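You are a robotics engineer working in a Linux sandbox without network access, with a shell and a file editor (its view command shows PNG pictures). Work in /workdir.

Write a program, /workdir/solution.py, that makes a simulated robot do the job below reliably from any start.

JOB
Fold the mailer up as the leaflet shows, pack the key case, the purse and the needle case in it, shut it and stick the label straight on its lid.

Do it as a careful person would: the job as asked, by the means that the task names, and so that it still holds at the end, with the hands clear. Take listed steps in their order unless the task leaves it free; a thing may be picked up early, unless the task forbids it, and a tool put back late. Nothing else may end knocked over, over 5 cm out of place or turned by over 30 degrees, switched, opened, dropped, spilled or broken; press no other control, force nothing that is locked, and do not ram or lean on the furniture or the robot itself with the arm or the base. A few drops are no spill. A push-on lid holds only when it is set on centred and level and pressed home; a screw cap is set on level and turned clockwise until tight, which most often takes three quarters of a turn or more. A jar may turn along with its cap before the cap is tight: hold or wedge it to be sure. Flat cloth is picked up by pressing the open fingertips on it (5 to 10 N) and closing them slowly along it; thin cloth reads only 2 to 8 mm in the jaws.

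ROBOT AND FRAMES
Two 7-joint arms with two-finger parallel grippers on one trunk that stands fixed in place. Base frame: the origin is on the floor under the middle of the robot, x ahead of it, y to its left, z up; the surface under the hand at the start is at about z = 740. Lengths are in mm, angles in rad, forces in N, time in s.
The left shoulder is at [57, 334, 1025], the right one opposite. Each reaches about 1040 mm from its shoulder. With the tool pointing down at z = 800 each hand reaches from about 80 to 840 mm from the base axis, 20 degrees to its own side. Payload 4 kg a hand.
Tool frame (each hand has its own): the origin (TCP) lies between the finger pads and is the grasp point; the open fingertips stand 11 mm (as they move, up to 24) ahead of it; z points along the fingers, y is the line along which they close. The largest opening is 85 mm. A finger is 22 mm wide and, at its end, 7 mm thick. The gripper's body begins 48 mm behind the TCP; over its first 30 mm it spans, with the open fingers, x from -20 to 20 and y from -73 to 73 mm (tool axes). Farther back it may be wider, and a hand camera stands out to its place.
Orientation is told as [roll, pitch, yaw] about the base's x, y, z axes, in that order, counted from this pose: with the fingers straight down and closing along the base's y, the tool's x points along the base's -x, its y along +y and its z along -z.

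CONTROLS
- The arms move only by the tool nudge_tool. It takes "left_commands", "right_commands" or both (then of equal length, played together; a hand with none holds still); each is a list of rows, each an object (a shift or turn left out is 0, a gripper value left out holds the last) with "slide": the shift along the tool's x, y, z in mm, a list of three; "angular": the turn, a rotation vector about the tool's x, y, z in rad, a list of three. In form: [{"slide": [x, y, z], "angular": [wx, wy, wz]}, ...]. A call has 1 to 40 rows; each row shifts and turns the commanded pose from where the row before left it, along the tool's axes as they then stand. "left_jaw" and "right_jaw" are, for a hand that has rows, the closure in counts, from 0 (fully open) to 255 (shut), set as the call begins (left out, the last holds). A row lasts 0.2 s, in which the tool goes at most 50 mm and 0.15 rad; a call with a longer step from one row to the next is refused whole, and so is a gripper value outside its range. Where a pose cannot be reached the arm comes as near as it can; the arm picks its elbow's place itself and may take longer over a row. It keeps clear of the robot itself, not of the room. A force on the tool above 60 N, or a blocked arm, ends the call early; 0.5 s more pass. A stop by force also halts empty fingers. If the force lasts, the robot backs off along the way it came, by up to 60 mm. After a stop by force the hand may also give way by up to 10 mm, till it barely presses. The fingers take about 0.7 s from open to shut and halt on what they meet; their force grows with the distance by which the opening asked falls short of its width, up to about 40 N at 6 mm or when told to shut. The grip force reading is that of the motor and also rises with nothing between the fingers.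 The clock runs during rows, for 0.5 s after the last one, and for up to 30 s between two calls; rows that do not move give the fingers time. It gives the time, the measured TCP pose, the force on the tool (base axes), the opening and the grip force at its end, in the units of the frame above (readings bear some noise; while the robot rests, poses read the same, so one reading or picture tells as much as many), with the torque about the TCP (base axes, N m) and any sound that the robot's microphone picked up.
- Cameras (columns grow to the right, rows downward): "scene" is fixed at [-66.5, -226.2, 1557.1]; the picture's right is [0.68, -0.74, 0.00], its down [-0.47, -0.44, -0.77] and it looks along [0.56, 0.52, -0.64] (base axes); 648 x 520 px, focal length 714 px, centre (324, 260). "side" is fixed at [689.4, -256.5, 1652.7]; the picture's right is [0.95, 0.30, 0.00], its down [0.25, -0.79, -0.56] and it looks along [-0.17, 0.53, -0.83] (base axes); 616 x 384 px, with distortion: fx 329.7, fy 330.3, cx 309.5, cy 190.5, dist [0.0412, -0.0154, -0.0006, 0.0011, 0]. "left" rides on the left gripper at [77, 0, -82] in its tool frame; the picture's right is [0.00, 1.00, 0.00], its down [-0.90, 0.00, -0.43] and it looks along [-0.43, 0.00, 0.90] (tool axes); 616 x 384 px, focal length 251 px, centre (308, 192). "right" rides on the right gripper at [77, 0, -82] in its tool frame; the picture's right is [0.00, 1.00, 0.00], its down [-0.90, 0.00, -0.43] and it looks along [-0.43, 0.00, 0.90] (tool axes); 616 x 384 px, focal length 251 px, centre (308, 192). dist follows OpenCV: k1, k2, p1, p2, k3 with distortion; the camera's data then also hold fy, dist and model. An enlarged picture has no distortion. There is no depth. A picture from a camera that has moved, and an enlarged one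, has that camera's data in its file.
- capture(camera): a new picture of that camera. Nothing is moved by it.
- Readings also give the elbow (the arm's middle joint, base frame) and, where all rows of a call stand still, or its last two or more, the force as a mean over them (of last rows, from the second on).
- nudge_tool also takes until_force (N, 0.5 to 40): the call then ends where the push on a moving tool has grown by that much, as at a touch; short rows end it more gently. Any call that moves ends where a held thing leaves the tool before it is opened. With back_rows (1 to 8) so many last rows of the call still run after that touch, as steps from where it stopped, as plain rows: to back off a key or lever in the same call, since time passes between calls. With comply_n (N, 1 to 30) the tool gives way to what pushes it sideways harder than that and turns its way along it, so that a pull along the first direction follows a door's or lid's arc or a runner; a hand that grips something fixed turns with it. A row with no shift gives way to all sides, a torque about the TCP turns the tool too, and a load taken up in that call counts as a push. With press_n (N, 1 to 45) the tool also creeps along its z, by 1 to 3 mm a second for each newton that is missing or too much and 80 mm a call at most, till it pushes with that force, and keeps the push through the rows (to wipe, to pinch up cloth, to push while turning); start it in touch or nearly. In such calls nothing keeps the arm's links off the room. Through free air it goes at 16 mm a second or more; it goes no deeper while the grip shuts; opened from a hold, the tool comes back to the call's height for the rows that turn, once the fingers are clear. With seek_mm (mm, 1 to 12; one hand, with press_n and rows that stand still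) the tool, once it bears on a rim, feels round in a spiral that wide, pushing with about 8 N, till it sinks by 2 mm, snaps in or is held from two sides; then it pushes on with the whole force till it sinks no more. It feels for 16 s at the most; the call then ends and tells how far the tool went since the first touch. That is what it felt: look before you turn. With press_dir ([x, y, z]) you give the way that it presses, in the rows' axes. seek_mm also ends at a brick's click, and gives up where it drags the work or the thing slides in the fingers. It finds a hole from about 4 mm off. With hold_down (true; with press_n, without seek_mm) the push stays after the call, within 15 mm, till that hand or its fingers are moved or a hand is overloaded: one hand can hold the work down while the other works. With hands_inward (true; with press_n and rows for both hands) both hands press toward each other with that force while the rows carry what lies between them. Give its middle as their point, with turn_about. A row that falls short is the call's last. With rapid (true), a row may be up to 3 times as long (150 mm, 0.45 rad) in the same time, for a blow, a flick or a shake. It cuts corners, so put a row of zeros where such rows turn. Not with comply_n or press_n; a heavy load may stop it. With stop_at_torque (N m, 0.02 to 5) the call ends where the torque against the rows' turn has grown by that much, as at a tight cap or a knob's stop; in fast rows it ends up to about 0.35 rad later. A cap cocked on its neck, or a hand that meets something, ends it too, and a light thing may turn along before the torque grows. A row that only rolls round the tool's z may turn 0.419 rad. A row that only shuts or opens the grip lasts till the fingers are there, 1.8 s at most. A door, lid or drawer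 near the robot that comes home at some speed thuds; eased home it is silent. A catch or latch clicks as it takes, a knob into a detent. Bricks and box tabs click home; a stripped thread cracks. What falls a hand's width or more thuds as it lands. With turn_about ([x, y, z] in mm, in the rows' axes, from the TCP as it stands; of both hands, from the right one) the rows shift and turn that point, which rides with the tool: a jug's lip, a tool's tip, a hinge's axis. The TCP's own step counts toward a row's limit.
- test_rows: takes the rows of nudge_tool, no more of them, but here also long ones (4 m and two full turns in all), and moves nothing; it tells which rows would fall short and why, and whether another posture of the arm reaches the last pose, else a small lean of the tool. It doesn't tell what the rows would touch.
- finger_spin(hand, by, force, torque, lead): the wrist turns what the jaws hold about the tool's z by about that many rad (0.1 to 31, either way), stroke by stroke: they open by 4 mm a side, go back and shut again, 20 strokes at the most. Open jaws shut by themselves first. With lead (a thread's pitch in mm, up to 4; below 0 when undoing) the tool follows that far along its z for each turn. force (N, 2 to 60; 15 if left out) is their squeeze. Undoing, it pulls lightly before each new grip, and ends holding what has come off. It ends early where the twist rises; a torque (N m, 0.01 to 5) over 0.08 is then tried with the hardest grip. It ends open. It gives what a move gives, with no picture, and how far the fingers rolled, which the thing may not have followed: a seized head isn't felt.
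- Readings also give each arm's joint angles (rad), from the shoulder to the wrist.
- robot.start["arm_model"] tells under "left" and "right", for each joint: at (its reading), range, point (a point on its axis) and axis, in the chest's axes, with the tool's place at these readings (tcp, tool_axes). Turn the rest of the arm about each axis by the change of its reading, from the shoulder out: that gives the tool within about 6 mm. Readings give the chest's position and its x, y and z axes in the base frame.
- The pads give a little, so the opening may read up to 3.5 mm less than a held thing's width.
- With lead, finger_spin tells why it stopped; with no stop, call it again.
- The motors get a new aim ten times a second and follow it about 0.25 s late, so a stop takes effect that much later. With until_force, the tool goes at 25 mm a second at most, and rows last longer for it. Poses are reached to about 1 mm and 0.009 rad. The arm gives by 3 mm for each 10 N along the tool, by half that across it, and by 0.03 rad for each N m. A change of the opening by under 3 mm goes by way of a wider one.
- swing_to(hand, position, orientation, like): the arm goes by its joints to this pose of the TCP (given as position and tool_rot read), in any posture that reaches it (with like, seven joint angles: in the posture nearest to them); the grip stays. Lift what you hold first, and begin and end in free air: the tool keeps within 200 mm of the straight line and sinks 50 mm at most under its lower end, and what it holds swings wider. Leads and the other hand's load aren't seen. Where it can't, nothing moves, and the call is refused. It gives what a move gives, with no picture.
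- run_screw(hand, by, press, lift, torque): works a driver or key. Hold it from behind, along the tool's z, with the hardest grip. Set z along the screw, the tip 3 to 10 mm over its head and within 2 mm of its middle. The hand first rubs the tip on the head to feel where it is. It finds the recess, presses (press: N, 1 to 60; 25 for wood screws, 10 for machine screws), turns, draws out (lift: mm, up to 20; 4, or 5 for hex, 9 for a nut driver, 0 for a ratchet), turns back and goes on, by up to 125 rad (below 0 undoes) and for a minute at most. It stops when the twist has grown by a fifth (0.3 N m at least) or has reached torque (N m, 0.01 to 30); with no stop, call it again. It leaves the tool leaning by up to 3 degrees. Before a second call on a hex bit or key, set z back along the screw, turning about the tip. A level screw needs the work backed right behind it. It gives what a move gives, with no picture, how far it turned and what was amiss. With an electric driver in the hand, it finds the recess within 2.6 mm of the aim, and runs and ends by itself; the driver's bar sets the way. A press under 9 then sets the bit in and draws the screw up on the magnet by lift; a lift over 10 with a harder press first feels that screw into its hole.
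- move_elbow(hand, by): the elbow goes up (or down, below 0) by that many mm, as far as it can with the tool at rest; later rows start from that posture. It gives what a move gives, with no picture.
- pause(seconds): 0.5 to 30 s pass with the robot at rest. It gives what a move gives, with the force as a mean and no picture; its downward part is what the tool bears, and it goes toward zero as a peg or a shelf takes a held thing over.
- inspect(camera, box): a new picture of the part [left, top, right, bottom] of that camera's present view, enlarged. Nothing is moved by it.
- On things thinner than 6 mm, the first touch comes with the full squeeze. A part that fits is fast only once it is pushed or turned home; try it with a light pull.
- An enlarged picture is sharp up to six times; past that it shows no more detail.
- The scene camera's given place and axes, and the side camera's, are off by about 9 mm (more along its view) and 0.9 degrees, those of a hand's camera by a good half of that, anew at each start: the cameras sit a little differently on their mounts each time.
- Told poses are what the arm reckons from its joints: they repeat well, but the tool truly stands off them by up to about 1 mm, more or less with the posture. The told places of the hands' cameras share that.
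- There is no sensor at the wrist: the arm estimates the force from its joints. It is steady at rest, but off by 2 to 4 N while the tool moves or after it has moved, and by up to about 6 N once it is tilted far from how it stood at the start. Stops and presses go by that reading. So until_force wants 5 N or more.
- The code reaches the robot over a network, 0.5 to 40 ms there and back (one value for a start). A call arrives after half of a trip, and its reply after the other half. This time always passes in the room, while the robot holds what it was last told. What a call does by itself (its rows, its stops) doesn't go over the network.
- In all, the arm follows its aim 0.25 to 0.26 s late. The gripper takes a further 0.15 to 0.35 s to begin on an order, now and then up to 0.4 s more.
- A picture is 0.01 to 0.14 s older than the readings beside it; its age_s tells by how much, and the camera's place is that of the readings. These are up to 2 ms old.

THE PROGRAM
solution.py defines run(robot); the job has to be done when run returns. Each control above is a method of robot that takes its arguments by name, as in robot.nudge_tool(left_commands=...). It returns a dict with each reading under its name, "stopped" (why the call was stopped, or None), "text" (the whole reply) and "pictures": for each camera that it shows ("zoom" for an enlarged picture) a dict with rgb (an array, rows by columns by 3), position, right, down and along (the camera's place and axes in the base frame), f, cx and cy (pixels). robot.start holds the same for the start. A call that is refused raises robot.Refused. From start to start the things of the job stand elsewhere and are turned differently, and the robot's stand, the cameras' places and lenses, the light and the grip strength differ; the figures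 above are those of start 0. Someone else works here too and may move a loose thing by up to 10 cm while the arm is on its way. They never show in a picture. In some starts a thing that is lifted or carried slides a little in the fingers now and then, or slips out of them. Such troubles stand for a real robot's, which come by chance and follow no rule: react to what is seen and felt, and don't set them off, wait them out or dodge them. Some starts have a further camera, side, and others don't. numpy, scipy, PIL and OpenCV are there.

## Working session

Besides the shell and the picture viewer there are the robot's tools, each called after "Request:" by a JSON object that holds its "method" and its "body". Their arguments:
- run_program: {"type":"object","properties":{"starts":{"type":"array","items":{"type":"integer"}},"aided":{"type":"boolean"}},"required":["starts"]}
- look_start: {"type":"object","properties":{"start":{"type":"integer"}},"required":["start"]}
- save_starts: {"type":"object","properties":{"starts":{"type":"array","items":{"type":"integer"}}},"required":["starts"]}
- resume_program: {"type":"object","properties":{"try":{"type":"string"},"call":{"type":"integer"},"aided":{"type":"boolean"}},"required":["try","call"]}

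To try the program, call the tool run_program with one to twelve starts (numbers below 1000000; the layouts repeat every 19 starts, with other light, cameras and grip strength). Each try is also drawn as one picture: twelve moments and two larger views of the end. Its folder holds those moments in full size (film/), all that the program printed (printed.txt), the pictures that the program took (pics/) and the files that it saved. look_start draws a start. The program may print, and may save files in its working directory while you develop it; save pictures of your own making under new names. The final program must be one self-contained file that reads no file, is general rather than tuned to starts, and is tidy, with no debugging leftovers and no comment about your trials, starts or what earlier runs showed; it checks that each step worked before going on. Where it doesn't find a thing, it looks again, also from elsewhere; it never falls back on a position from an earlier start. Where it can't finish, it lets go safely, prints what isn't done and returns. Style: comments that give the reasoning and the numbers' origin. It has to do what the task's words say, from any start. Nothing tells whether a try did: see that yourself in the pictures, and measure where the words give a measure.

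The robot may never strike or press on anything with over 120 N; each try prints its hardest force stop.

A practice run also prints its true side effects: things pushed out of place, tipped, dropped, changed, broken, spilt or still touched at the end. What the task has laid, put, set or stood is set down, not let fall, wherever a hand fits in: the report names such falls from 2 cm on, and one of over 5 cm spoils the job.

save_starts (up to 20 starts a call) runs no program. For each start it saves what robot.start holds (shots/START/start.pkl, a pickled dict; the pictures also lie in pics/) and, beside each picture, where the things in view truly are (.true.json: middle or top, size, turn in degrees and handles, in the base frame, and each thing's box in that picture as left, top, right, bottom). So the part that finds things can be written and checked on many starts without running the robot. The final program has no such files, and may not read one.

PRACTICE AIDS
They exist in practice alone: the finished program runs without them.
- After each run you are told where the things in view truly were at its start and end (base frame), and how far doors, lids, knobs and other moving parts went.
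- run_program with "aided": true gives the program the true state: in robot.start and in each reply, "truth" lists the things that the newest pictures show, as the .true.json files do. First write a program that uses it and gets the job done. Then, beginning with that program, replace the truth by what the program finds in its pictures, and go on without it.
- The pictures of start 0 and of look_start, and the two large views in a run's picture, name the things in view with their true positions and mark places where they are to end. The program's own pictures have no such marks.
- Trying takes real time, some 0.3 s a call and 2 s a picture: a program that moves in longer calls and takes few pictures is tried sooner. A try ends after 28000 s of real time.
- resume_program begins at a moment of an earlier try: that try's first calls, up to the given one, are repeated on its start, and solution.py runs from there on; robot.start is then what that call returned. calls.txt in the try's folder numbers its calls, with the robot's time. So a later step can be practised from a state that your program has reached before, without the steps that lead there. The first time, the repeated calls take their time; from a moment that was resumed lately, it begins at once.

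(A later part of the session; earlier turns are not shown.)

Request:
{"method": "run_program", "body": {"starts": [80,62,67,70,42,24,29,63], "aided": true}}

```text
start 80: the program ran to its end; ended at 65 s after 46 calls; force stops 0; side effects: or label is still touched; picture: runs/072_start80/film.png
truly, at the start (base frame, mm): mailer middle [593.0, 240.0, 741.0], turned -105.0 degrees; key case middle [422.0, 522.0, 748.0], turned 95.0 degrees; mailer inside top [597.0, 239.0, 743.0], turned -105.0 degrees; purse middle [479.0, 633.0, 749.0], turned 39.0 degrees; needle case middle [509.0, 483.0, 748.0], turned -123.0 degrees; label middle [727.0, -20.0, 815.0], turned -127.0 degrees; mailer right front ear middle [471.0, 145.0, 741.0], turned to -0.0 degrees (shut 90.0, open 0.0); mailer right inner wall middle [540.0, 39.0, 741.0], turned to 0.0 degrees (shut 90.0, open 0.0); mailer right wall top middle [550.0, 75.0, 741.0], turned to 0.0 degrees (shut 90.0, open 0.0); mailer right outer wall middle [560.0, 111.0, 741.0], turned to 0.0 degrees (shut 90.0, open 0.0); mailer front wall middle [501.0, 264.0, 741.0], turned to 0.0 degrees (shut 90.0, open 0.0); mailer right back ear middle [654.0, 97.0, 741.0], turned to 0.0 degrees (shut 90.0, open 0.0); top frame middle [465.0, -255.0, 761.0], turned -90.0 degrees; frame rest middle [465.0, -255.0, 748.0], turned -90.0 degrees; mailer left front ear middle [533.0, 382.0, 741.0], turned to -0.0 degrees (shut 90.0, open 0.0); leather gusset middle [643.0, -203.0, 805.0], turned -90.0 degrees
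truly, at the end (base frame, mm): mailer middle [593.0, 240.0, 741.0], turned -105.0 degrees; key case middle [422.0, 522.0, 748.0], turned 95.0 degrees; mailer inside top [597.0, 239.0, 743.0], turned -105.0 degrees; purse middle [479.0, 633.0, 749.0], turned 39.0 degrees; needle case middle [509.0, 483.0, 748.0], turned -123.0 degrees; label middle [602.0, 216.0, 845.0], turned -95.0 degrees; mailer front wall middle [501.0, 264.0, 741.0], turned to 0.0 degrees (shut 90.0, open 0.0); mailer right front ear middle [471.0, 145.0, 741.0], turned to -0.0 degrees (shut 90.0, open 0.0); mailer right outer wall middle [560.0, 111.0, 741.0], turned to 0.0 degrees (shut 90.0, open 0.0); mailer left front ear middle [533.0, 382.0, 741.0], turned to -0.0 degrees (shut 90.0, open 0.0); mailer back wall middle [686.0, 215.0, 741.0], turned to -0.0 degrees (shut 90.0, open 0.0); mailer left outer wall middle [627.0, 369.0, 741.0], turned to 0.0 degrees (shut 90.0, open 0.0); mailer right wall top middle [550.0, 75.0, 741.0], turned to 0.0 degrees (shut 90.0, open 0.0); mailer left wall top middle [637.0, 405.0, 741.0], turned to 0.0 degrees (shut 90.0, open 0.0); mailer right back ear middle [654.0, 97.0, 741.0], turned to 0.0 degrees (shut 90.0, open 0.0); mailer left back ear middle [716.0, 334.0, 741.0], turned to 0.0 degrees (shut 90.0, open 0.0)
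truly, parts that move: mailer right front ear turns from 90 (shut) to 0 (open) degrees: -0 at the start, -0 to -0 on the way, -0 at the end; mailer right inner wall turns from 90 (shut) to 0 (open) degrees: 0 at the start, 0 to 0 on the way, 0 at the end; mailer right wall top turns from 90 (shut) to 0 (open) degrees: 0 at the start, 0 to 0 on the way, 0 at the end; mailer right outer wall turns from 90 (shut) to 0 (open) degrees: 0 at the start, 0 to 0 on the way, 0 at the end; mailer front wall turns from 90 (shut) to 0 (open) degrees: 0 at the start, 0 to 0 on the way, 0 at the end; mailer right back ear turns from 90 (shut) to 0 (open) degrees: 0 at the start, 0 to 0 on the way, 0 at the end; mailer left front ear turns from 90 (shut) to 0 (open) degrees: -0 at the start, -0 to -0 on the way, -0 at the end; mailer left inner wall turns from 90 (shut) to 0 (open) degrees: 0 at the start, 0 to 0 on the way, 0 at the end
OK t65 real 109

start 62: the program ran to its end; ended at 67 s after 47 calls; force stops 0; side effects: or label is still touched; picture: runs/072_start62/film.png
truly, at the start (base frame, mm): mailer middle [472.0, 286.0, 741.0], turned -111.0 degrees; key case middle [408.0, 636.0, 748.0], turned -71.0 degrees; mailer inside top [476.0, 285.0, 743.0], turned -111.0 degrees; purse middle [308.0, 635.0, 749.0], turned -114.0 degrees; needle case middle [553.0, 682.0, 748.0], turned 176.0 degrees; label middle [587.0, 20.0, 815.0], turned -124.0 degrees; mailer left inner wall middle [546.0, 481.0, 742.0], turned to 0.0 degrees (shut 90.0, open 0.0); mailer right inner wall middle [398.0, 92.0, 742.0], turned to 0.0 degrees (shut 90.0, open 0.0); mailer left wall top middle [533.0, 446.0, 742.0], turned to 0.0 degrees (shut 90.0, open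 0.0); mailer right wall top middle [412.0, 126.0, 742.0], turned to 0.0 degrees (shut 90.0, open 0.0); mailer left outer wall middle [519.0, 411.0, 742.0], turned to 0.0 degrees (shut 90.0, open 0.0); mailer left front ear middle [427.0, 434.0, 742.0], turned to 0.0 degrees (shut 90.0, open 0.0); leather gusset middle [543.0, -153.0, 805.0], turned -90.0 degrees; mailer right outer wall middle [425.0, 162.0, 742.0], turned to 0.0 degrees (shut 90.0, open 0.0); pocket wall middle [484.0, -205.0, 805.0], turned -90.0 degrees; leaflet middle [765.0, 653.0, 873.0], turned -80.0 degrees
truly, at the end (base frame, mm): mailer middle [472.0, 286.0, 741.0], turned -111.0 degrees; key case middle [408.0, 636.0, 748.0], turned -71.0 degrees; mailer inside top [476.0, 285.0, 743.0], turned -111.0 degrees; purse middle [308.0, 635.0, 749.0], turned -114.0 degrees; needle case middle [553.0, 682.0, 748.0], turned 176.0 degrees; label middle [606.0, 218.0, 843.0], turned 179.0 degrees; mailer back wall middle [562.0, 252.0, 741.0], turned to 0.0 degrees (shut 90.0, open 0.0); mailer lid middle [650.0, 219.0, 742.0], turned to 0.0 degrees (shut 90.0, open 0.0); mailer right back ear middle [517.0, 138.0, 742.0], turned to 0.0 degrees (shut 90.0, open 0.0); mailer left back ear middle [604.0, 367.0, 741.0], turned to 0.0 degrees (shut 90.0, open 0.0); mailer right lid wing middle [611.0, 113.0, 741.0], turned to -0.0 degrees (shut 90.0, open 0.0); mailer left lid wing middle [691.0, 324.0, 742.0], turned to 0.0 degrees (shut 90.0, open 0.0); mailer right outer wall middle [425.0, 162.0, 742.0], turned to 0.0 degrees (shut 90.0, open 0.0); mailer left outer wall middle [519.0, 411.0, 742.0], turned to 0.0 degrees (shut 90.0, open 0.0); mailer front wall middle [383.0, 320.0, 741.0],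 turned to 0.0 degrees (shut 90.0, open 0.0); mailer right wall top middle [412.0, 126.0, 742.0], turned to 0.0 degrees (shut 90.0, open 0.0)
truly, parts that move: mailer left inner wall turns from 90 (shut) to 0 (open) degrees: 0 at the start, 0 to 0 on the way, 0 at the end; mailer right inner wall turns from 90 (shut) to 0 (open) degrees: 0 at the start, 0 to 0 on the way, 0 at the end; mailer left wall top turns from 90 (shut) to 0 (open) degrees: 0 at the start, 0 to 0 on the way, 0 at the end; mailer right wall top turns from 90 (shut) to 0 (open) degrees: 0 at the start, 0 to 0 on the way, 0 at the end; mailer left outer wall turns from 90 (shut) to 0 (open) degrees: 0 at the start, 0 to 0 on the way, 0 at the end; mailer left front ear turns from 90 (shut) to 0 (open) degrees: 0 at the start, 0 to 0 on the way, 0 at the end; mailer right outer wall turns from 90 (shut) to 0 (open) degrees: 0 at the start, 0 to 0 on the way, 0 at the end; mailer right back ear turns from 90 (shut) to 0 (open) degrees: 0 at the start, 0 to 0 on the way, 0 at the end
OK t67 real 113

start 67: the program ran to its end; ended at 63 s after 46 calls; force stops 0; side effects: or label is still touched; picture: runs/072_start67/film.png
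truly, at the start (base frame, mm): mailer middle [451.0, 184.0, 741.0], turned -98.0 degrees; key case middle [347.0, 659.0, 748.0], turned 16.0 degrees; mailer inside top [455.0, 184.0, 743.0], turned -98.0 degrees; purse middle [343.0, 552.0, 749.0], turned 100.0 degrees; needle case middle [603.0, 603.0, 748.0], turned 92.0 degrees; label middle [672.0, -25.0, 815.0], turned -119.0 degrees; mailer right front ear middle [341.0, 76.0, 741.0], turned to -0.0 degrees (shut 90.0, open 0.0); mailer right wall top middle [429.0, 15.0, 741.0], turned to 0.0 degrees (shut 90.0, open 0.0); mailer right outer wall middle [434.0, 52.0, 741.0], turned to 0.0 degrees (shut 90.0, open 0.0); mailer right inner wall middle [424.0, -22.0, 741.0], turned to 0.0 degrees (shut 90.0, open 0.0); mailer left inner wall middle [479.0, 391.0, 741.0], turned to 0.0 degrees (shut 90.0, open 0.0); mailer right back ear middle [529.0, 50.0, 741.0], turned to 0.0 degrees (shut 90.0, open 0.0); mailer front wall middle [357.0, 197.0, 741.0], turned to 0.0 degrees (shut 90.0, open 0.0); mailer left wall top middle [474.0, 354.0, 741.0], turned to 0.0 degrees (shut 90.0, open 0.0); mailer left front ear middle [374.0, 318.0, 741.0], turned to -0.0 degrees (shut 90.0, open 0.0); mailer left outer wall middle [469.0, 316.0, 741.0], turned to 0.0 degrees (shut 90.0, open 0.0)
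truly, at the end (base frame, mm): mailer middle [451.0, 184.0, 741.0], turned -98.0 degrees; key case middle [347.0, 659.0, 748.0], turned 16.0 degrees; mailer inside top [455.0, 184.0, 743.0], turned -98.0 degrees; purse middle [343.0, 552.0, 749.0], turned 100.0 degrees; needle case middle [603.0, 603.0, 748.0], turned 92.0 degrees; label middle [605.0, 217.0, 845.0], turned -95.0 degrees; mailer left back ear middle [562.0, 293.0, 741.0], turned to 0.0 degrees (shut 90.0, open 0.0); mailer back wall middle [547.0, 171.0, 741.0], turned to -0.0 degrees (shut 90.0, open 0.0); mailer left lid wing middle [656.0, 271.0, 741.0], turned to 0.0 degrees (shut 90.0, open 0.0); mailer left outer wall middle [469.0, 316.0, 741.0], turned to 0.0 degrees (shut 90.0, open 0.0); mailer lid middle [640.0, 159.0, 741.0], turned to -0.0 degrees (shut 90.0, open 0.0); mailer left wall top middle [474.0, 354.0, 741.0], turned to 0.0 degrees (shut 90.0, open 0.0); mailer left inner wall middle [479.0, 391.0, 741.0], turned to 0.0 degrees (shut 90.0, open 0.0); mailer left front ear middle [374.0, 318.0, 741.0], turned to -0.0 degrees (shut 90.0, open 0.0); mailer right back ear middle [529.0, 50.0, 741.0], turned to 0.0 degrees (shut 90.0, open 0.0); mailer tuck flap middle [730.0, 147.0, 741.0], turned to -0.0 degrees (shut 90.0, open 0.0)
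truly, parts that move: mailer right front ear turns from 90 (shut) to 0 (open) degrees: -0 at the start, -0 to -0 on the way, -0 at the end; mailer right wall top turns from 90 (shut) to 0 (open) degrees: 0 at the start, 0 to 0 on the way, 0 at the end; mailer right outer wall turns from 90 (shut) to 0 (open) degrees: 0 at the start, 0 to 0 on the way, 0 at the end; mailer right inner wall turns from 90 (shut) to 0 (open) degrees: 0 at the start, 0 to 0 on the way, 0 at the end; mailer left inner wall turns from 90 (shut) to 0 (open) degrees: 0 at the start, 0 to 0 on the way, 0 at the end; mailer right back ear turns from 90 (shut) to 0 (open) degrees: 0 at the start, 0 to 0 on the way, 0 at the end; mailer front wall turns from 90 (shut) to 0 (open) degrees: 0 at the start, 0 to 0 on the way, 0 at the end; mailer left wall top turns from 90 (shut) to 0 (open) degrees: 0 at the start, 0 to 0 on the way, 0 at the end
OK t63 real 106

start 70: the program ran to its end; ended at 62 s after 46 calls; force stops 0; side effects: or label is still touched; picture: runs/072_start70/film.png
truly, at the start (base frame, mm): mailer middle [564.0, 178.0, 741.0], turned -68.0 degrees; key case middle [430.0, 544.0, 748.0], turned 174.0 degrees; mailer inside top [568.0, 180.0, 743.0], turned -68.0 degrees; purse middle [567.0, 504.0, 749.0], turned 142.0 degrees; needle case middle [713.0, 596.0, 748.0], turned 39.0 degrees; label middle [788.0, -24.0, 815.0], turned -117.0 degrees; mailer left inner wall middle [487.0, 372.0, 741.0], turned to 0.0 degrees (shut 90.0, open 0.0); mailer left wall top middle [501.0, 337.0, 741.0], turned to 0.0 degrees (shut 90.0, open 0.0); mailer right front ear middle [521.0, 29.0, 742.0], turned to 0.0 degrees (shut 90.0, open 0.0); mailer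 front wall middle [475.0, 143.0, 742.0], turned to 0.0 degrees (shut 90.0, open 0.0); mailer left back ear middle [607.0, 327.0, 742.0], turned to 0.0 degrees (shut 90.0, open 0.0); mailer left outer wall middle [515.0, 302.0, 741.0], turned to -0.0 degrees (shut 90.0, open 0.0); mailer left lid wing middle [700.0, 354.0, 742.0], turned to 0.0 degrees (shut 90.0, open 0.0); mailer right outer wall middle [613.0, 55.0, 742.0], turned to 0.0 degrees (shut 90.0, open 0.0); top frame middle [465.0, -255.0, 761.0], turned -90.0 degrees; mailer left front ear middle [431.0, 257.0, 742.0], turned to -0.0 degrees (shut 90.0, open 0.0)
truly, at the end (base frame, mm): mailer middle [564.0, 178.0, 741.0], turned -68.0 degrees; key case middle [430.0, 544.0, 748.0], turned 174.0 degrees; mailer inside top [568.0, 180.0, 743.0], turned -68.0 degrees; purse middle [567.0, 504.0, 749.0], turned 142.0 degrees; needle case middle [713.0, 596.0, 748.0], turned 39.0 degrees; label middle [606.0, 215.0, 845.0], turned -95.0 degrees; mailer left outer wall middle [515.0, 302.0, 741.0], turned to -0.0 degrees (shut 90.0, open 0.0); mailer left back ear middle [607.0, 327.0, 742.0], turned to 0.0 degrees (shut 90.0, open 0.0); mailer left wall top middle [501.0, 337.0, 741.0], turned to 0.0 degrees (shut 90.0, open 0.0); mailer back wall middle [653.0, 214.0, 741.0], turned to 0.0 degrees (shut 90.0, open 0.0); mailer left front ear middle [431.0, 257.0, 742.0], turned to -0.0 degrees (shut 90.0, open 0.0); mailer front wall middle [475.0, 143.0, 742.0], turned to 0.0 degrees (shut 90.0, open 0.0); mailer left inner wall middle [487.0, 372.0, 741.0], turned to 0.0 degrees (shut 90.0, open 0.0); mailer left lid wing middle [700.0, 354.0, 742.0], turned to 0.0 degrees (shut 90.0, open 0.0);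 mailer lid middle [741.0, 249.0, 741.0], turned to -0.0 degrees (shut 90.0, open 0.0); mailer right outer wall middle [613.0, 55.0, 742.0], turned to 0.0 degrees (shut 90.0, open 0.0)
truly, parts that move: mailer left inner wall turns from 90 (shut) to 0 (open) degrees: 0 at the start, 0 to 0 on the way, 0 at the end; mailer left wall top turns from 90 (shut) to 0 (open) degrees: 0 at the start, 0 to 0 on the way, 0 at the end; mailer right front ear turns from 90 (shut) to 0 (open) degrees: 0 at the start, 0 to 0 on the way, 0 at the end; mailer front wall turns from 90 (shut) to 0 (open) degrees: 0 at the start, 0 to 0 on the way, 0 at the end; mailer left back ear turns from 90 (shut) to 0 (open) degrees: 0 at the start, 0 to 0 on the way, 0 at the end; mailer left outer wall turns from 90 (shut) to 0 (open) degrees: -0 at the start, -0 to -0 on the way, -0 at the end; mailer left lid wing turns from 90 (shut) to 0 (open) degrees: 0 at the start, 0 to 0 on the way, 0 at the end; mailer right outer wall turns from 90 (shut) to 0 (open) degrees: 0 at the start, 0 to 0 on the way, 0 at the end
OK t62 real 110

start 42: the program ran to its end; ended at 63 s after 46 calls; force stops 0; side effects: or label is still touched; picture: runs/072_start42/film.png
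truly, at the start (base frame, mm): mailer middle [593.0, 240.0, 741.0], turned -105.0 degrees; key case middle [422.0, 522.0, 748.0], turned 95.0 degrees; mailer inside top [597.0, 239.0, 743.0], turned -105.0 degrees; purse middle [479.0, 633.0, 749.0], turned 39.0 degrees; needle case middle [509.0, 483.0, 748.0], turned -123.0 degrees; label middle [727.0, -20.0, 815.0], turned -127.0 degrees; mailer right front ear middle [471.0, 145.0, 741.0], turned to -0.0 degrees (shut 90.0, open 0.0); mailer right inner wall middle [540.0, 39.0, 741.0], turned to 0.0 degrees (shut 90.0, open 0.0); mailer right wall top middle [550.0, 75.0, 741.0], turned to 0.0 degrees (shut 90.0, open 0.0); mailer right outer wall middle [560.0, 111.0, 741.0], turned to 0.0 degrees (shut 90.0, open 0.0); mailer left front ear middle [533.0, 382.0, 741.0], turned to -0.0 degrees (shut 90.0, open 0.0); mailer left inner wall middle [646.0, 441.0, 741.0], turned to 0.0 degrees (shut 90.0, open 0.0); mailer front wall middle [501.0, 264.0, 741.0], turned to 0.0 degrees (shut 90.0, open 0.0); mailer left wall top middle [637.0, 405.0, 741.0], turned to 0.0 degrees (shut 90.0, open 0.0); mailer left outer wall middle [627.0, 369.0, 741.0], turned to 0.0 degrees (shut 90.0, open 0.0); mailer right back ear middle [654.0, 97.0, 741.0], turned to 0.0 degrees (shut 90.0, open 0.0)
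truly, at the end (base frame, mm): mailer middle [593.0, 240.0, 741.0], turned -105.0 degrees; key case middle [422.0, 522.0, 748.0], turned 95.0 degrees; mailer inside top [597.0, 239.0, 743.0], turned -105.0 degrees; purse middle [479.0, 633.0, 749.0], turned 39.0 degrees; needle case middle [509.0, 483.0, 748.0], turned -123.0 degrees; label middle [603.0, 216.0, 846.0], turned -95.0 degrees; mailer front wall middle [501.0, 264.0, 741.0], turned to 0.0 degrees (shut 90.0, open 0.0); mailer right front ear middle [471.0, 145.0, 741.0], turned to -0.0 degrees (shut 90.0, open 0.0); mailer back wall middle [686.0, 215.0, 741.0], turned to -0.0 degrees (shut 90.0, open 0.0); mailer right outer wall middle [560.0, 111.0, 741.0], turned to 0.0 degrees (shut 90.0, open 0.0); mailer left front ear middle [533.0, 382.0, 741.0], turned to -0.0 degrees (shut 90.0, open 0.0); mailer left outer wall middle [627.0, 369.0, 741.0], turned to 0.0 degrees (shut 90.0, open 0.0); mailer right wall top middle [550.0, 75.0, 741.0], turned to 0.0 degrees (shut 90.0, open 0.0); mailer left wall top middle [637.0, 405.0, 741.0], turned to 0.0 degrees (shut 90.0, open 0.0); mailer right back ear middle [654.0, 97.0, 741.0], turned to 0.0 degrees (shut 90.0, open 0.0); mailer left back ear middle [716.0, 334.0, 741.0], turned to 0.0 degrees (shut 90.0, open 0.0)
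truly, parts that move: mailer right front ear turns from 90 (shut) to 0 (open) degrees: -0 at the start, -0 to -0 on the way, -0 at the end; mailer right inner wall turns from 90 (shut) to 0 (open) degrees: 0 at the start, 0 to 0 on the way, 0 at the end; mailer right wall top turns from 90 (shut) to 0 (open) degrees: 0 at the start, 0 to 0 on the way, 0 at the end; mailer right outer wall turns from 90 (shut) to 0 (open) degrees: 0 at the start, 0 to 0 on the way, 0 at the end; mailer left front ear turns from 90 (shut) to 0 (open) degrees: -0 at the start, -0 to -0 on the way, -0 at the end; mailer left inner wall turns from 90 (shut) to 0 (open) degrees: 0 at the start, 0 to 0 on the way, 0 at the end; mailer front wall turns from 90 (shut) to 0 (open) degrees: 0 at the start, 0 to 0 on the way, 0 at the end; mailer left wall top turns from 90 (shut) to 0 (open) degrees: 0 at the start, 0 to 0 on the way, 0 at the end
OK t63 real 108

start 24: the program ran to its end; ended at 65 s after 47 calls; force stops 0; side effects: or label is still touched; picture: runs/072_start24/film.png
truly, at the start (base frame, mm): mailer middle [472.0, 286.0, 741.0], turned -111.0 degrees; key case middle [408.0, 636.0, 748.0], turned -71.0 degrees; mailer inside top [476.0, 285.0, 743.0], turned -111.0 degrees; purse middle [308.0, 635.0, 749.0], turned -114.0 degrees; needle case middle [553.0, 682.0, 748.0], turned 176.0 degrees; label middle [587.0, 20.0, 815.0], turned -124.0 degrees; mailer right inner wall middle [398.0, 92.0, 742.0], turned to 0.0 degrees (shut 90.0, open 0.0); mailer right wall top middle [412.0, 126.0, 742.0], turned to 0.0 degrees (shut 90.0, open 0.0); mailer right outer wall middle [425.0, 162.0, 742.0], turned to 0.0 degrees (shut 90.0, open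 0.0); mailer left inner wall middle [546.0, 481.0, 742.0], turned to 0.0 degrees (shut 90.0, open 0.0); leather gusset middle [543.0, -153.0, 805.0], turned -90.0 degrees; mailer left wall top middle [533.0, 446.0, 742.0], turned to 0.0 degrees (shut 90.0, open 0.0); mailer right back ear middle [517.0, 138.0, 742.0], turned to 0.0 degrees (shut 90.0, open 0.0); mailer right front ear middle [340.0, 205.0, 741.0], turned to -0.0 degrees (shut 90.0, open 0.0); pocket wall middle [484.0, -205.0, 805.0], turned -90.0 degrees; mailer left front ear middle [427.0, 434.0, 742.0], turned to 0.0 degrees (shut 90.0, open 0.0)
truly, at the end (base frame, mm): mailer middle [472.0, 286.0, 741.0], turned -111.0 degrees; key case middle [408.0, 636.0, 748.0], turned -71.0 degrees; mailer inside top [476.0, 285.0, 743.0], turned -111.0 degrees; purse middle [308.0, 635.0, 749.0], turned -114.0 degrees; needle case middle [553.0, 682.0, 748.0], turned 176.0 degrees; label middle [604.0, 217.0, 844.0], turned -94.0 degrees; mailer back wall middle [562.0, 252.0, 741.0], turned to 0.0 degrees (shut 90.0, open 0.0); mailer lid middle [650.0, 219.0, 742.0], turned to 0.0 degrees (shut 90.0, open 0.0); mailer right back ear middle [517.0, 138.0, 742.0], turned to 0.0 degrees (shut 90.0, open 0.0); mailer left back ear middle [604.0, 367.0, 741.0], turned to 0.0 degrees (shut 90.0, open 0.0); mailer right lid wing middle [611.0, 113.0, 741.0], turned to -0.0 degrees (shut 90.0, open 0.0); mailer right outer wall middle [425.0, 162.0, 742.0], turned to 0.0 degrees (shut 90.0, open 0.0); mailer left lid wing middle [691.0, 324.0, 742.0], turned to 0.0 degrees (shut 90.0, open 0.0); mailer left outer wall middle [519.0, 411.0, 742.0], turned to 0.0 degrees (shut 90.0, open 0.0); mailer front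 wall middle [383.0, 320.0, 741.0], turned to 0.0 degrees (shut 90.0, open 0.0); mailer right wall top middle [412.0, 126.0, 742.0], turned to 0.0 degrees (shut 90.0, open 0.0)
truly, parts that move: mailer right inner wall turns from 90 (shut) to 0 (open) degrees: 0 at the start, 0 to 0 on the way, 0 at the end; mailer right wall top turns from 90 (shut) to 0 (open) degrees: 0 at the start, 0 to 0 on the way, 0 at the end; mailer right outer wall turns from 90 (shut) to 0 (open) degrees: 0 at the start, 0 to 0 on the way, 0 at the end; mailer left inner wall turns from 90 (shut) to 0 (open) degrees: 0 at the start, 0 to 0 on the way, 0 at the end; mailer left wall top turns from 90 (shut) to 0 (open) degrees: 0 at the start, 0 to 0 on the way, 0 at the end; mailer right back ear turns from 90 (shut) to 0 (open) degrees: 0 at the start, 0 to 0 on the way, 0 at the end; mailer right front ear turns from 90 (shut) to 0 (open) degrees: -0 at the start, -0 to -0 on the way, -0 at the end; mailer left front ear turns from 90 (shut) to 0 (open) degrees: 0 at the start, 0 to 0 on the way, 0 at the end
OK t65 real 115

start 29: the program ran to its end; ended at 64 s after 46 calls; force stops 0; side effects: or label is still touched; picture: runs/072_start29/film.png
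truly, at the start (base frame, mm): mailer middle [451.0, 184.0, 741.0], turned -98.0 degrees; key case middle [347.0, 659.0, 748.0], turned 16.0 degrees; mailer inside top [455.0, 184.0, 743.0], turned -98.0 degrees; purse middle [343.0, 552.0, 749.0], turned 100.0 degrees; needle case middle [603.0, 603.0, 748.0], turned 92.0 degrees; label middle [672.0, -25.0, 815.0], turned -119.0 degrees; mailer right front ear middle [341.0, 76.0, 741.0], turned to -0.0 degrees (shut 90.0, open 0.0); mailer right wall top middle [429.0, 15.0, 741.0], turned to 0.0 degrees (shut 90.0, open 0.0); mailer right outer wall middle [434.0, 52.0, 741.0], turned to 0.0 degrees (shut 90.0, open 0.0); mailer right inner wall middle [424.0, -22.0, 741.0], turned to 0.0 degrees (shut 90.0, open 0.0); mailer right back ear middle [529.0, 50.0, 741.0], turned to 0.0 degrees (shut 90.0, open 0.0); mailer front wall middle [357.0, 197.0, 741.0], turned to 0.0 degrees (shut 90.0, open 0.0); mailer left inner wall middle [479.0, 391.0, 741.0], turned to 0.0 degrees (shut 90.0, open 0.0); mailer left wall top middle [474.0, 354.0, 741.0], turned to 0.0 degrees (shut 90.0, open 0.0); mailer left front ear middle [374.0, 318.0, 741.0], turned to -0.0 degrees (shut 90.0, open 0.0); mailer left outer wall middle [469.0, 316.0, 741.0], turned to 0.0 degrees (shut 90.0, open 0.0)
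truly, at the end (base frame, mm): mailer middle [451.0, 184.0, 741.0], turned -98.0 degrees; key case middle [347.0, 659.0, 748.0], turned 16.0 degrees; mailer inside top [455.0, 184.0, 743.0], turned -98.0 degrees; purse middle [343.0, 552.0, 749.0], turned 100.0 degrees; needle case middle [603.0, 603.0, 748.0], turned 92.0 degrees; label middle [604.0, 218.0, 844.0], turned -95.0 degrees; mailer left back ear middle [562.0, 293.0, 741.0], turned to 0.0 degrees (shut 90.0, open 0.0); mailer back wall middle [547.0, 171.0, 741.0], turned to -0.0 degrees (shut 90.0, open 0.0); mailer left lid wing middle [656.0, 271.0, 741.0], turned to 0.0 degrees (shut 90.0, open 0.0); mailer left outer wall middle [469.0, 316.0, 741.0], turned to 0.0 degrees (shut 90.0, open 0.0); mailer lid middle [640.0, 159.0, 741.0], turned to -0.0 degrees (shut 90.0, open 0.0); mailer left wall top middle [474.0, 354.0, 741.0], turned to 0.0 degrees (shut 90.0, open 0.0); mailer left inner wall middle [479.0, 391.0, 741.0], turned to 0.0 degrees (shut 90.0, open 0.0); mailer left front ear middle [374.0, 318.0, 741.0], turned to -0.0 degrees (shut 90.0, open 0.0); mailer right back ear middle [529.0, 50.0, 741.0], turned to 0.0 degrees (shut 90.0, open 0.0); mailer front wall middle [357.0, 197.0, 741.0], turned to 0.0 degrees (shut 90.0, open 0.0)
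truly, parts that move: mailer right front ear turns from 90 (shut) to 0 (open) degrees: -0 at the start, -0 to -0 on the way, -0 at the end; mailer right wall top turns from 90 (shut) to 0 (open) degrees: 0 at the start, 0 to 0 on the way, 0 at the end; mailer right outer wall turns from 90 (shut) to 0 (open) degrees: 0 at the start, 0 to 0 on the way, 0 at the end; mailer right inner wall turns from 90 (shut) to 0 (open) degrees: 0 at the start, 0 to 0 on the way, 0 at the end; mailer right back ear turns from 90 (shut) to 0 (open) degrees: 0 at the start, 0 to 0 on the way, 0 at the end; mailer front wall turns from 90 (shut) to 0 (open) degrees: 0 at the start, 0 to 0 on the way, 0 at the end; mailer left inner wall turns from 90 (shut) to 0 (open) degrees: 0 at the start, 0 to 0 on the way, 0 at the end; mailer left wall top turns from 90 (shut) to 0 (open) degrees: 0 at the start, 0 to 0 on the way, 0 at the end
OK t64 real 106

start 63: the program ran to its end; ended at 63 s after 46 calls; force stops 0; side effects: or label is still touched; picture: runs/072_start63/film.png
truly, at the start (base frame, mm): mailer middle [473.0, 230.0, 741.0], turned -85.0 degrees; key case middle [637.0, 472.0, 748.0], turned -154.0 degrees; mailer inside top [477.0, 230.0, 743.0], turned -85.0 degrees; purse middle [513.0, 636.0, 749.0], turned 64.0 degrees; needle case middle [501.0, 528.0, 748.0], turned -105.0 degrees; label middle [733.0, -69.0, 815.0], turned -87.0 degrees; mailer right front ear middle [390.0, 99.0, 741.0], turned to -0.0 degrees (shut 90.0, open 0.0); mailer right inner wall middle [492.0, 23.0, 741.0], turned to 0.0 degrees (shut 90.0, open 0.0); mailer right wall top middle [488.0, 60.0, 741.0], turned to 0.0 degrees (shut 90.0, open 0.0);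 mailer right outer wall middle [485.0, 97.0, 741.0], turned to 0.0 degrees (shut 90.0, open 0.0); mailer front wall middle [378.0, 221.0, 741.0], turned to 0.0 degrees (shut 90.0, open 0.0); mailer right back ear middle [579.0, 116.0, 741.0], turned to 0.0 degrees (shut 90.0, open 0.0); mailer left inner wall middle [455.0, 437.0, 741.0], turned to 0.0 degrees (shut 90.0, open 0.0); top frame middle [465.0, -255.0, 761.0], turned -90.0 degrees; mailer left wall top middle [458.0, 400.0, 741.0], turned to 0.0 degrees (shut 90.0, open 0.0); frame rest middle [465.0, -255.0, 748.0], turned -90.0 degrees
truly, at the end (base frame, mm): mailer middle [473.0, 230.0, 741.0], turned -85.0 degrees; key case middle [637.0, 472.0, 748.0], turned -154.0 degrees; mailer inside top [477.0, 230.0, 743.0], turned -85.0 degrees; purse middle [513.0, 636.0, 749.0], turned 64.0 degrees; needle case middle [501.0, 528.0, 748.0], turned -105.0 degrees; label middle [603.0, 216.0, 844.0], turned -96.0 degrees; mailer back wall middle [569.0, 238.0, 741.0], turned to -0.0 degrees (shut 90.0, open 0.0); mailer left back ear middle [557.0, 360.0, 741.0], turned to 0.0 degrees (shut 90.0, open 0.0); mailer lid middle [663.0, 247.0, 741.0], turned to -0.0 degrees (shut 90.0, open 0.0); mailer right back ear middle [579.0, 116.0, 741.0], turned to 0.0 degrees (shut 90.0, open 0.0); mailer left outer wall middle [462.0, 362.0, 741.0], turned to 0.0 degrees (shut 90.0, open 0.0); mailer left lid wing middle [654.0, 359.0, 741.0], turned to 0.0 degrees (shut 90.0, open 0.0); mailer right outer wall middle [485.0, 97.0, 741.0], turned to 0.0 degrees (shut 90.0, open 0.0); mailer right lid wing middle [674.0, 134.0, 741.0], turned to 0.0 degrees (shut 90.0, open 0.0); mailer front wall middle [378.0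, 221.0, 741.0], turned to 0.0 degrees (shut 90.0, open 0.0); mailer left wall top middle [458.0, 400.0, 741.0], turned to 0.0 degrees (shut 90.0, open 0.0)
truly, parts that move: mailer right front ear turns from 90 (shut) to 0 (open) degrees: -0 at the start, -0 to -0 on the way, -0 at the end; mailer right inner wall turns from 90 (shut) to 0 (open) degrees: 0 at the start, 0 to 0 on the way, 0 at the end; mailer right wall top turns from 90 (shut) to 0 (open) degrees: 0 at the start, 0 to 0 on the way, 0 at the end; mailer right outer wall turns from 90 (shut) to 0 (open) degrees: 0 at the start, 0 to 0 on the way, 0 at the end; mailer front wall turns from 90 (shut) to 0 (open) degrees: 0 at the start, 0 to 0 on the way, 0 at the end; mailer right back ear turns from 90 (shut) to 0 (open) degrees: 0 at the start, 0 to 0 on the way, 0 at the end; mailer left inner wall turns from 90 (shut) to 0 (open) degrees: 0 at the start, 0 to 0 on the way, 0 at the end; mailer left wall top turns from 90 (shut) to 0 (open) degrees: 0 at the start, 0 to 0 on the way, 0 at the end
OK t63 real 108
```

Request:
{"method": "resume_program", "body": {"try": "071_start78", "call": 434, "aided": true}}

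```text
start 78: the program ran to its end; ended at 831 s after 74 calls; force stops 0; side effects: or box flap is still touched; or box right roll is still touched; picture: runs/073_start78/film.png
truly, at the start (base frame, mm): mailer middle [451.0, 257.0, 741.0], turned -97.0 degrees; key case middle [398.0, 598.0, 748.0], turned -158.0 degrees; mailer inside top [455.0, 256.0, 743.0], turned -97.0 degrees; purse middle [427.0, 734.0, 749.0], turned -160.0 degrees; needle case middle [673.0, 538.0, 748.0], turned -25.0 degrees; label middle [777.0, 87.0, 815.0], turned -72.0 degrees; mailer right inner wall middle [426.0, 50.0, 741.0], turned to 0.0 degrees (shut 90.0, open 0.0); mailer right wall top middle [430.0, 87.0, 741.0], turned to 0.0 degrees (shut 90.0, open 0.0); mailer right front ear middle [342.0, 147.0, 741.0], turned to -0.0 degrees (shut 90.0, open 0.0); mailer right outer wall middle [435.0, 125.0, 741.0], turned to 0.0 degrees (shut 90.0, open 0.0); mailer right back ear middle [530.0, 124.0, 741.0], turned to 0.0 degrees (shut 90.0, open 0.0); mailer front wall middle [356.0, 268.0, 741.0], turned to 0.0 degrees (shut 90.0, open 0.0); mailer left inner wall middle [475.0, 464.0, 741.0], turned to 0.0 degrees (shut 90.0, open 0.0); mailer back wall middle [546.0, 245.0, 741.0], turned to -0.0 degrees (shut 90.0, open 0.0); mailer left wall top middle [471.0, 427.0, 741.0], turned to 0.0 degrees (shut 90.0, open 0.0); top frame middle [415.0, -205.0, 761.0], turned -90.0 degrees
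truly, at the end (base frame, mm): mailer middle [608.0, 237.0, 741.0], turned -93.0 degrees; key case middle [604.0, 238.0, 751.0], turned 178.0 degrees; mailer inside top [612.0, 237.0, 743.0], turned -93.0 degrees; purse middle [604.0, 236.0, 769.0], turned 178.0 degrees; needle case middle [607.0, 235.0, 786.0], turned -2.0 degrees; label middle [777.0, 87.0, 815.0], turned -72.0 degrees; mailer tuck flap middle [622.0, 236.0, 942.0], turned to 52.4 degrees (shut 90.0, open 0.0); mailer right wall top middle [604.0, 143.0, 810.0], turned to 94.3 degrees (shut 90.0, open 0.0); mailer right inner wall middle [604.0, 145.0, 776.0], turned to 86.1 degrees (shut 90.0, open 0.0); mailer right outer wall middle [603.0, 139.0, 776.0], turned to 90.4 degrees (shut 90.0, open 0.0); mailer right lid wing middle [634.0, 134.0, 866.0], turned to 56.2 degrees (shut 90.0, open 0.0); mailer right back ear middle [638.0, 140.0, 775.0], turned to 90.0 degrees (shut 90.0, open 0.0); mailer front wall middle [544.0, 240.0, 776.0], turned to 85.8 degrees (shut 90.0, open 0.0); mailer lid middle [660.0, 234.0, 869.0], turned to 11.9 degrees (shut 90.0, open 0.0); mailer back wall middle [671.0, 234.0, 776.0], turned to 88.7 degrees (shut 90.0, open 0.0); mailer left lid wing middle [644.0, 337.0, 866.0], turned to 55.3 degrees (shut 90.0, open 0.0)
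truly, parts that move: mailer right inner wall turns from 90 (shut) to 0 (open) degrees: 0 at the start, -0.1 to 137.8 on the way, 86.1 at the end; mailer right wall top turns from 90 (shut) to 0 (open) degrees: 0 at the start, -0.6 to 94.3 on the way, 94.3 at the end; mailer right front ear turns from 90 (shut) to 0 (open) degrees: -0 at the start, -18.2 to 150 on the way, 90.1 at the end; mailer right outer wall turns from 90 (shut) to 0 (open) degrees: 0 at the start, -0.1 to 90.5 on the way, 90.4 at the end; mailer right back ear turns from 90 (shut) to 0 (open) degrees: 0 at the start, -23.4 to 150.8 on the way, 90 at the end; mailer front wall turns from 90 (shut) to 0 (open) degrees: 0 at the start, 0 to 143.1 on the way, 85.8 at the end; mailer left inner wall turns from 90 (shut) to 0 (open) degrees: 0 at the start, 0 to 139 on the way, 87 at the end; mailer back wall turns from 90 (shut) to 0 (open) degrees: -0 at the start, -0.1 to 146.2 on the way, 88.7 at the end
FAILED in shut enough
```

```bash
cd /workdir; for d in runs/072*; do echo $d; sed -n '/== trial/,$p' $d/log.txt | cut -c1-150 | grep -v "^==\|^OK"; done; cat runs/073_start78/log.txt | cut -c1-250
```

```text
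runs/072_start24
#20 t25 again label true [587.0, 20.0, 815.0] -124.0 tilt 0 err [-0.2 -1.9] -0
  fit 1 0.99 [1.7 1. ] -0.3
  fit 2 0.75 [1.2 0.8] -0.2
#39 t50 peeled label true [555.0, 43.0, 868.0] -126.0 tilt 65 err [ 32.  -24.4] 2
askew 30
forces [0.8, 0.8, 1.0, 1.4, -12.4, 0.8, 0.1, 0.1]
held label: seen [-2.9  0.2  0.3] 2.8 true [-2.3  0.2  0. ] 0.0 tilt 23
runs/072_start29
#20 t25 again label true [672.0, -25.0, 815.0] -119.0 tilt 0 err [ 0.  -1.9] 0
  fit 1 1.00 [1.6 1. ] 0.0
  fit 2 0.69 [1.8 0.9] 0.1
#39 t51 peeled label true [638.0, -4.0, 868.0] -120.0 tilt 65 err [ 33.9 -23. ] 1
askew 25
forces [2.0, 1.6, 1.2, 1.4, -10.5, 0.3, 0.9, 1.3]
held label: seen [-4.1  0.2 -0. ] 2.5 true [-3.3  0.2  0. ] -1.0 tilt 24
runs/072_start42
#20 t24 again label true [727.0, -20.0, 815.0] -127.0 tilt 0 err [ 0.5 -1.8] -0
  fit 1 0.99 [1.2 1.5] -0.4
  fit 2 0.54 [1.2 1.6] -0.4
#39 t50 peeled label true [696.0, 4.0, 870.0] -129.0 tilt 65 err [ 31.5 -25.9] 2
askew 30
forces [1.4, 1.7, 1.9, -2.6, -12.1, 0.7, -0.5, -0.7]
held label: seen [-1.   0.6  1. ] 1.3 true [-1.3 -0.7  2. ] -1.0 tilt 23
runs/072_start62
#21 t26 again label true [587.0, 20.0, 815.0] -124.0 tilt 0 err [ 0.3 -2.2] 90
  fit 1 0.99 [1.6 1.4] 89.5
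  fit 2 0.67 [ 1.2 -1.1] 89.2
#40 t52 peeled label true [560.0, -15.0, 867.0] -122.0 tilt 63 err [25.4 34.7] 87
askew -5
forces [1.8, 1.0, 4.4, 4.5, 1.5, 2.5, 1.4, 1.4]
held label: seen [-4.7  1.8 -0.8] 4.7 true [-3.5  2.2 -1. ] -87.0 tilt 23
runs/072_start63
#20 t26 again label true [733.0, -69.0, 815.0] -87.0 tilt 0 err [ 0.6 -1.2] -0
  fit 1 1.00 [1.2 0.5] -0.2
  fit 2 0.63 [1.1 0.5] -0.2
#39 t52 peeled label true [690.0, -71.0, 870.0] -90.0 tilt 65 err [43.5  1. ] 3
askew 5
forces [-0.9, -2.0, -1.8, -0.6, -0.2, -1.5, -1.3, -0.9]
held label: seen [-2.2 -0.4  0. ] 1.0 true [-1.3 -0.7  0. ] -2.0 tilt 24
runs/072_start67
#20 t25 again label true [672.0, -25.0, 815.0] -119.0 tilt 0 err [ 0.3 -0.6] -0
  fit 1 0.99 [0.4 0.6] 0.0
  fit 2 0.69 [0.9 0.6] 0.4
#39 t51 peeled label true [638.0, -4.0, 869.0] -120.0 tilt 65 err [ 34.1 -22.1] 1
askew 25
forces [3.1, 2.2, 2.1, -1.2, -14.4, 0.7, -0.7, -0.1]
held label: seen [-2.7  2.3  0.2] 1.7 true [-2.4  1.2  1. ] -1.0 tilt 24
runs/072_start70
#20 t25 again label true [788.0, -24.0, 815.0] -117.0 tilt 0 err [0.3 1.2] 1
  fit 1 0.99 [-1.2 -0.4] 0.6
  fit 2 0.61 [-0.8 -0.3] 0.9
#39 t50 peeled label true [753.0, -5.0, 868.0] -118.0 tilt 65 err [ 35.1 -18.1] 2
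askew 25
forces [1.7, 1.7, 2.7, 4.6, -5.9, 0.3, 0.1, 0.2]
held label: seen [-2.1  2.9  1.9] 2.6 true [-0.5  2.4  1. ] -1.0 tilt 23
runs/072_start80
#20 t26 again label true [727.0, -20.0, 815.0] -127.0 tilt 0 err [-0.8 -2.5] -0
  fit 1 0.99 [2.5 0.8] -0.3
  fit 2 0.64 [0.9 0.5] -1.2
#39 t52 peeled label true [695.0, 5.0, 869.0] -130.0 tilt 65 err [ 31.9 -26. ] 2
askew 30
forces [0.8, 0.6, 0.3, -1.3, 0.8, -0.2, -0.2, -0.1]
held label: seen [-2.1 -2.3  0.6] 1.8 true [-1.2 -1.7  1. ] -1.0 tilt 23
== shut #434 t0 real 0
#441 t795 shut look at [606 235] -93 err [-0.3 -1.7] -0.1 lid=28(nan) flap=11(10) | q0.29 
at stop [606.2 235. ] -93.0 {'lid': 27.4, 'lw': 83.2, 'rt': 91.8, 'rw': 83.3} tilt 0 L [-170.8  -22.3  159.4] [-0.4 -0.8  1. ] R [ 93.5 -32.4  86.4] [ 0.2  2.1 -5.1]
pinned [606.2 235. ] -93.0 {'lid': 27.3, 'lw': 83.1, 'rt': 92.1, 'rw': 85.7} tilt 0 L [-170.6  -22.8  159.8] [-0.8 -0.8  1.3] R [ 92.4 -32.5  80.5] [ 6.5 -4.8 18.5]
over [607. 236.] -92.9 {'back': 88.7, 'lid': 27.1, 'flap': 10.5, 'rt': 93.7, 'rw': 84.9} tilt 0 L [ 28.7  -0.5 222. ] [-1.3  0.2  1.4] R [ 92.4 -32.5  80.1] [ 9.5 -6.8 28.2]
33 [607.3 236. ] -93.0 {'back': 88.7, 'lid': 28.0, 'flap': 31.8, 'rt': 94.2, 'rw': 85.2} tilt 0 L [ 30.7 -19.9 205.7] [-2.3 -0.2  3.9] R [ 92.4 -32.5  80.2] [ 9.1 -6.6 28. ]
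fold 11 [607.3 236. ] -93.0 {'back': 88.7, 'lid': 28.8, 'flap': 43.3, 'rt': 94.3, 'rw': 86.1} tilt 0 L [ 30.8 -31.5 197.3] [-1.   0.   3.4] R [ 92.4 -32.5  80.2] [ 9.  -6.1 27.4]
fold 21 [607.3 236. ] -93.0 {'back': 88.7, 'lid': 30.1, 'flap': 47.1, 'rt': 94.3, 'rw': 86.8} tilt 0 L [ 30.6 -35.4 190.9] [-1.7  1.4  2.9] R [ 92.4 -32.5  80.1] [ 9.3 -6.6 27.9]
fold 30 [607.2 236. ] -93.0 {'lid': 30.2, 'flap': 53.6, 'lw': 85.0, 'rt': 94.3, 'rw': 86.8} tilt 0 L [ 30.4 -41.6 185.3] [-1.3  2.   3. ] R [ 92.4 -32.5  80.1] [ 9.  -6.5 27.8]
fold 40 [607.2 236. ] -93.0 {'lid': 30.2, 'flap': 60.5, 'lw': 85.1, 'rt': 94.3, 'rw': 86.8} tilt 0 L [ 30.7 -45.4 177.8] [-0.9  2.   3.5] R [ 92.4 -32.5  80.1] [ 9.  -6.4 27.7]
fold 50 [607.5 236. ] -93.0 {'lid': 30.2, 'flap': 69.4, 'lw': 85.1, 'rt': 94.3, 'rw': 86.8} tilt 0 L [ 30.5 -45.5 170.5] [-1.   1.9  5.1] R [ 92.4 -32.5  80.1] [ 8.8 -6.2 27.7]
fold 59 [607.5 236. ] -93.0 {'lid': 30.2, 'flap': 76.7, 'lw': 85.0, 'rt': 94.3, 'rw': 86.7} tilt 0 L [ 30.8 -53.  163.3] [-1.1  0.3  4.2] R [ 92.4 -32.5  80.1] [ 8.8 -6.3 27.7]
fold 69 [607.5 236. ] -93.0 {'lid': 30.2, 'flap': 82.4, 'lw': 85.1, 'rt': 94.3, 'rw': 86.7} tilt 0 L [ 30.8 -55.4 156.9] [-1.2  0.   4.7] R [ 92.4 -32.5  80.1] [ 8.7 -6.  27.2]
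fold 79 [607.5 236. ] -93.0 {'lid': 30.1, 'flap': 88.9, 'lw': 85.0, 'rt': 94.3, 'rw': 86.7} tilt 0 L [ 30.7 -56.5 149.6] [-1.9 -1.1  5.3] R [ 92.4 -32.5  80.2] [ 8.8 -6.3 27.6]
fold 89 [607.5 236. ] -93.0 {'lid': 30.1, 'flap': 96.1, 'lw': 85.0, 'rt': 94.3, 'rw': 86.7} tilt 0 L [ 30.3 -55.2 141.4] [-0.7 -1.4  4.4] R [ 92.4 -32.5  80.2] [ 8.3 -5.9 27.3]
fold 98 [607.5 236. ] -93.0 {'lid': 30.1, 'flap': 102.7, 'lw': 85.0, 'rt': 94.3, 'rw': 86.7} tilt 0 L [ 30.3 -50.8 135.8] [-0.7 -1.7  3.8] R [ 92.4 -32.5  80.2] [ 8.4 -5.7 27.1]
fold 108 [607.8 236. ] -93.0 {'lid': 30.0, 'flap': 109.5, 'lw': 85.0, 'rt': 94.3, 'rw': 86.7} tilt 0 L [ 30.4 -45.6 130.6] [-1.3 -2.8  3. ] R [ 92.4 -32.5  80.2] [ 8.6 -6.  27.5]
dwelt [608.2 236.6] -93.0 {'lid': 30.0, 'flap': 109.4, 'lw': 85.0, 'rt': 94.3, 'rw': 86.7} tilt 0 L [ 30.2 -45.4 130.6] [-2.  -2.   2.5] R [ 92.2 -32.   80.2] [ 8.1 -5.2 28.4]
back [608.2 236.6] -93.0 {'lid': 30.0, 'flap': 100.7, 'lw': 85.0, 'rt': 94.3, 'rw': 86.7} tilt 0 L [ 30.  -51.9 137.6] [-1.5 -1.5  2.3] R [ 92.2 -32.   80.2] [ 7.9 -4.8 28.3]
back [608.2 236.6] -93.0 {'lid': 24.8, 'flap': 65.4, 'lw': 81.3, 'rt': 94.3, 'rw': 83.6} tilt 0 L [ 30.1 -56.  147.5] [-1.5 -0.4  1.4] R [ 92.2 -32.   80.2] [ 8.  -4.9 28.5]
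back [608.2 237. ] -93.0 {'lid': 24.0, 'flap': 63.1, 'lw': 80.8, 'rt': 94.3, 'rw': 83.2} tilt 0 L [ 30.4 -54.5 159.1] [-0.3 -0.   0.9] R [ 92.2 -32.   80.2] [ 8.4 -5.2 28.6]
back [608.3 237. ] -93.0 {'back': 88.7, 'lid': 20.4, 'flap': 61.6, 'rt': 94.3, 'rw': 56.2} tilt 0 L [ 30.1 -46.8 168.4] [-1.8 -1.   1. ] R [ 92.2 -32.   80.2] [ 8.  -4.9 28.5]
back [608.3 237. ] -93.0 {'back': 88.7, 'lid': 11.9, 'flap': 52.4, 'rt': 94.3, 'rw': 56.2} tilt 0 L [ 30.2 -24.1 195.7] [-2.2 -0.5  1.3] R [ 92.2 -32.   80.2] [ 7.7 -4.9 28.3]
FAILED #505 t831 shut enough ['shut:1685', 'crease_flap:2051']
{'front': 85.8, 'back': 88.7, 'lid': 11.9, 'flap': 52.4, 'lo': 89.6, 'lt': 92.4, 'li': 87.0, 'lfe': 89.5, 'lbe': 89.5, 'lw': 55.3, 'ro': 90.4, 'rt': 94.3, 'ri': 86.1, 'rfe': 90.1, 'rbe': 90.0, 'rw': 56.2}
```

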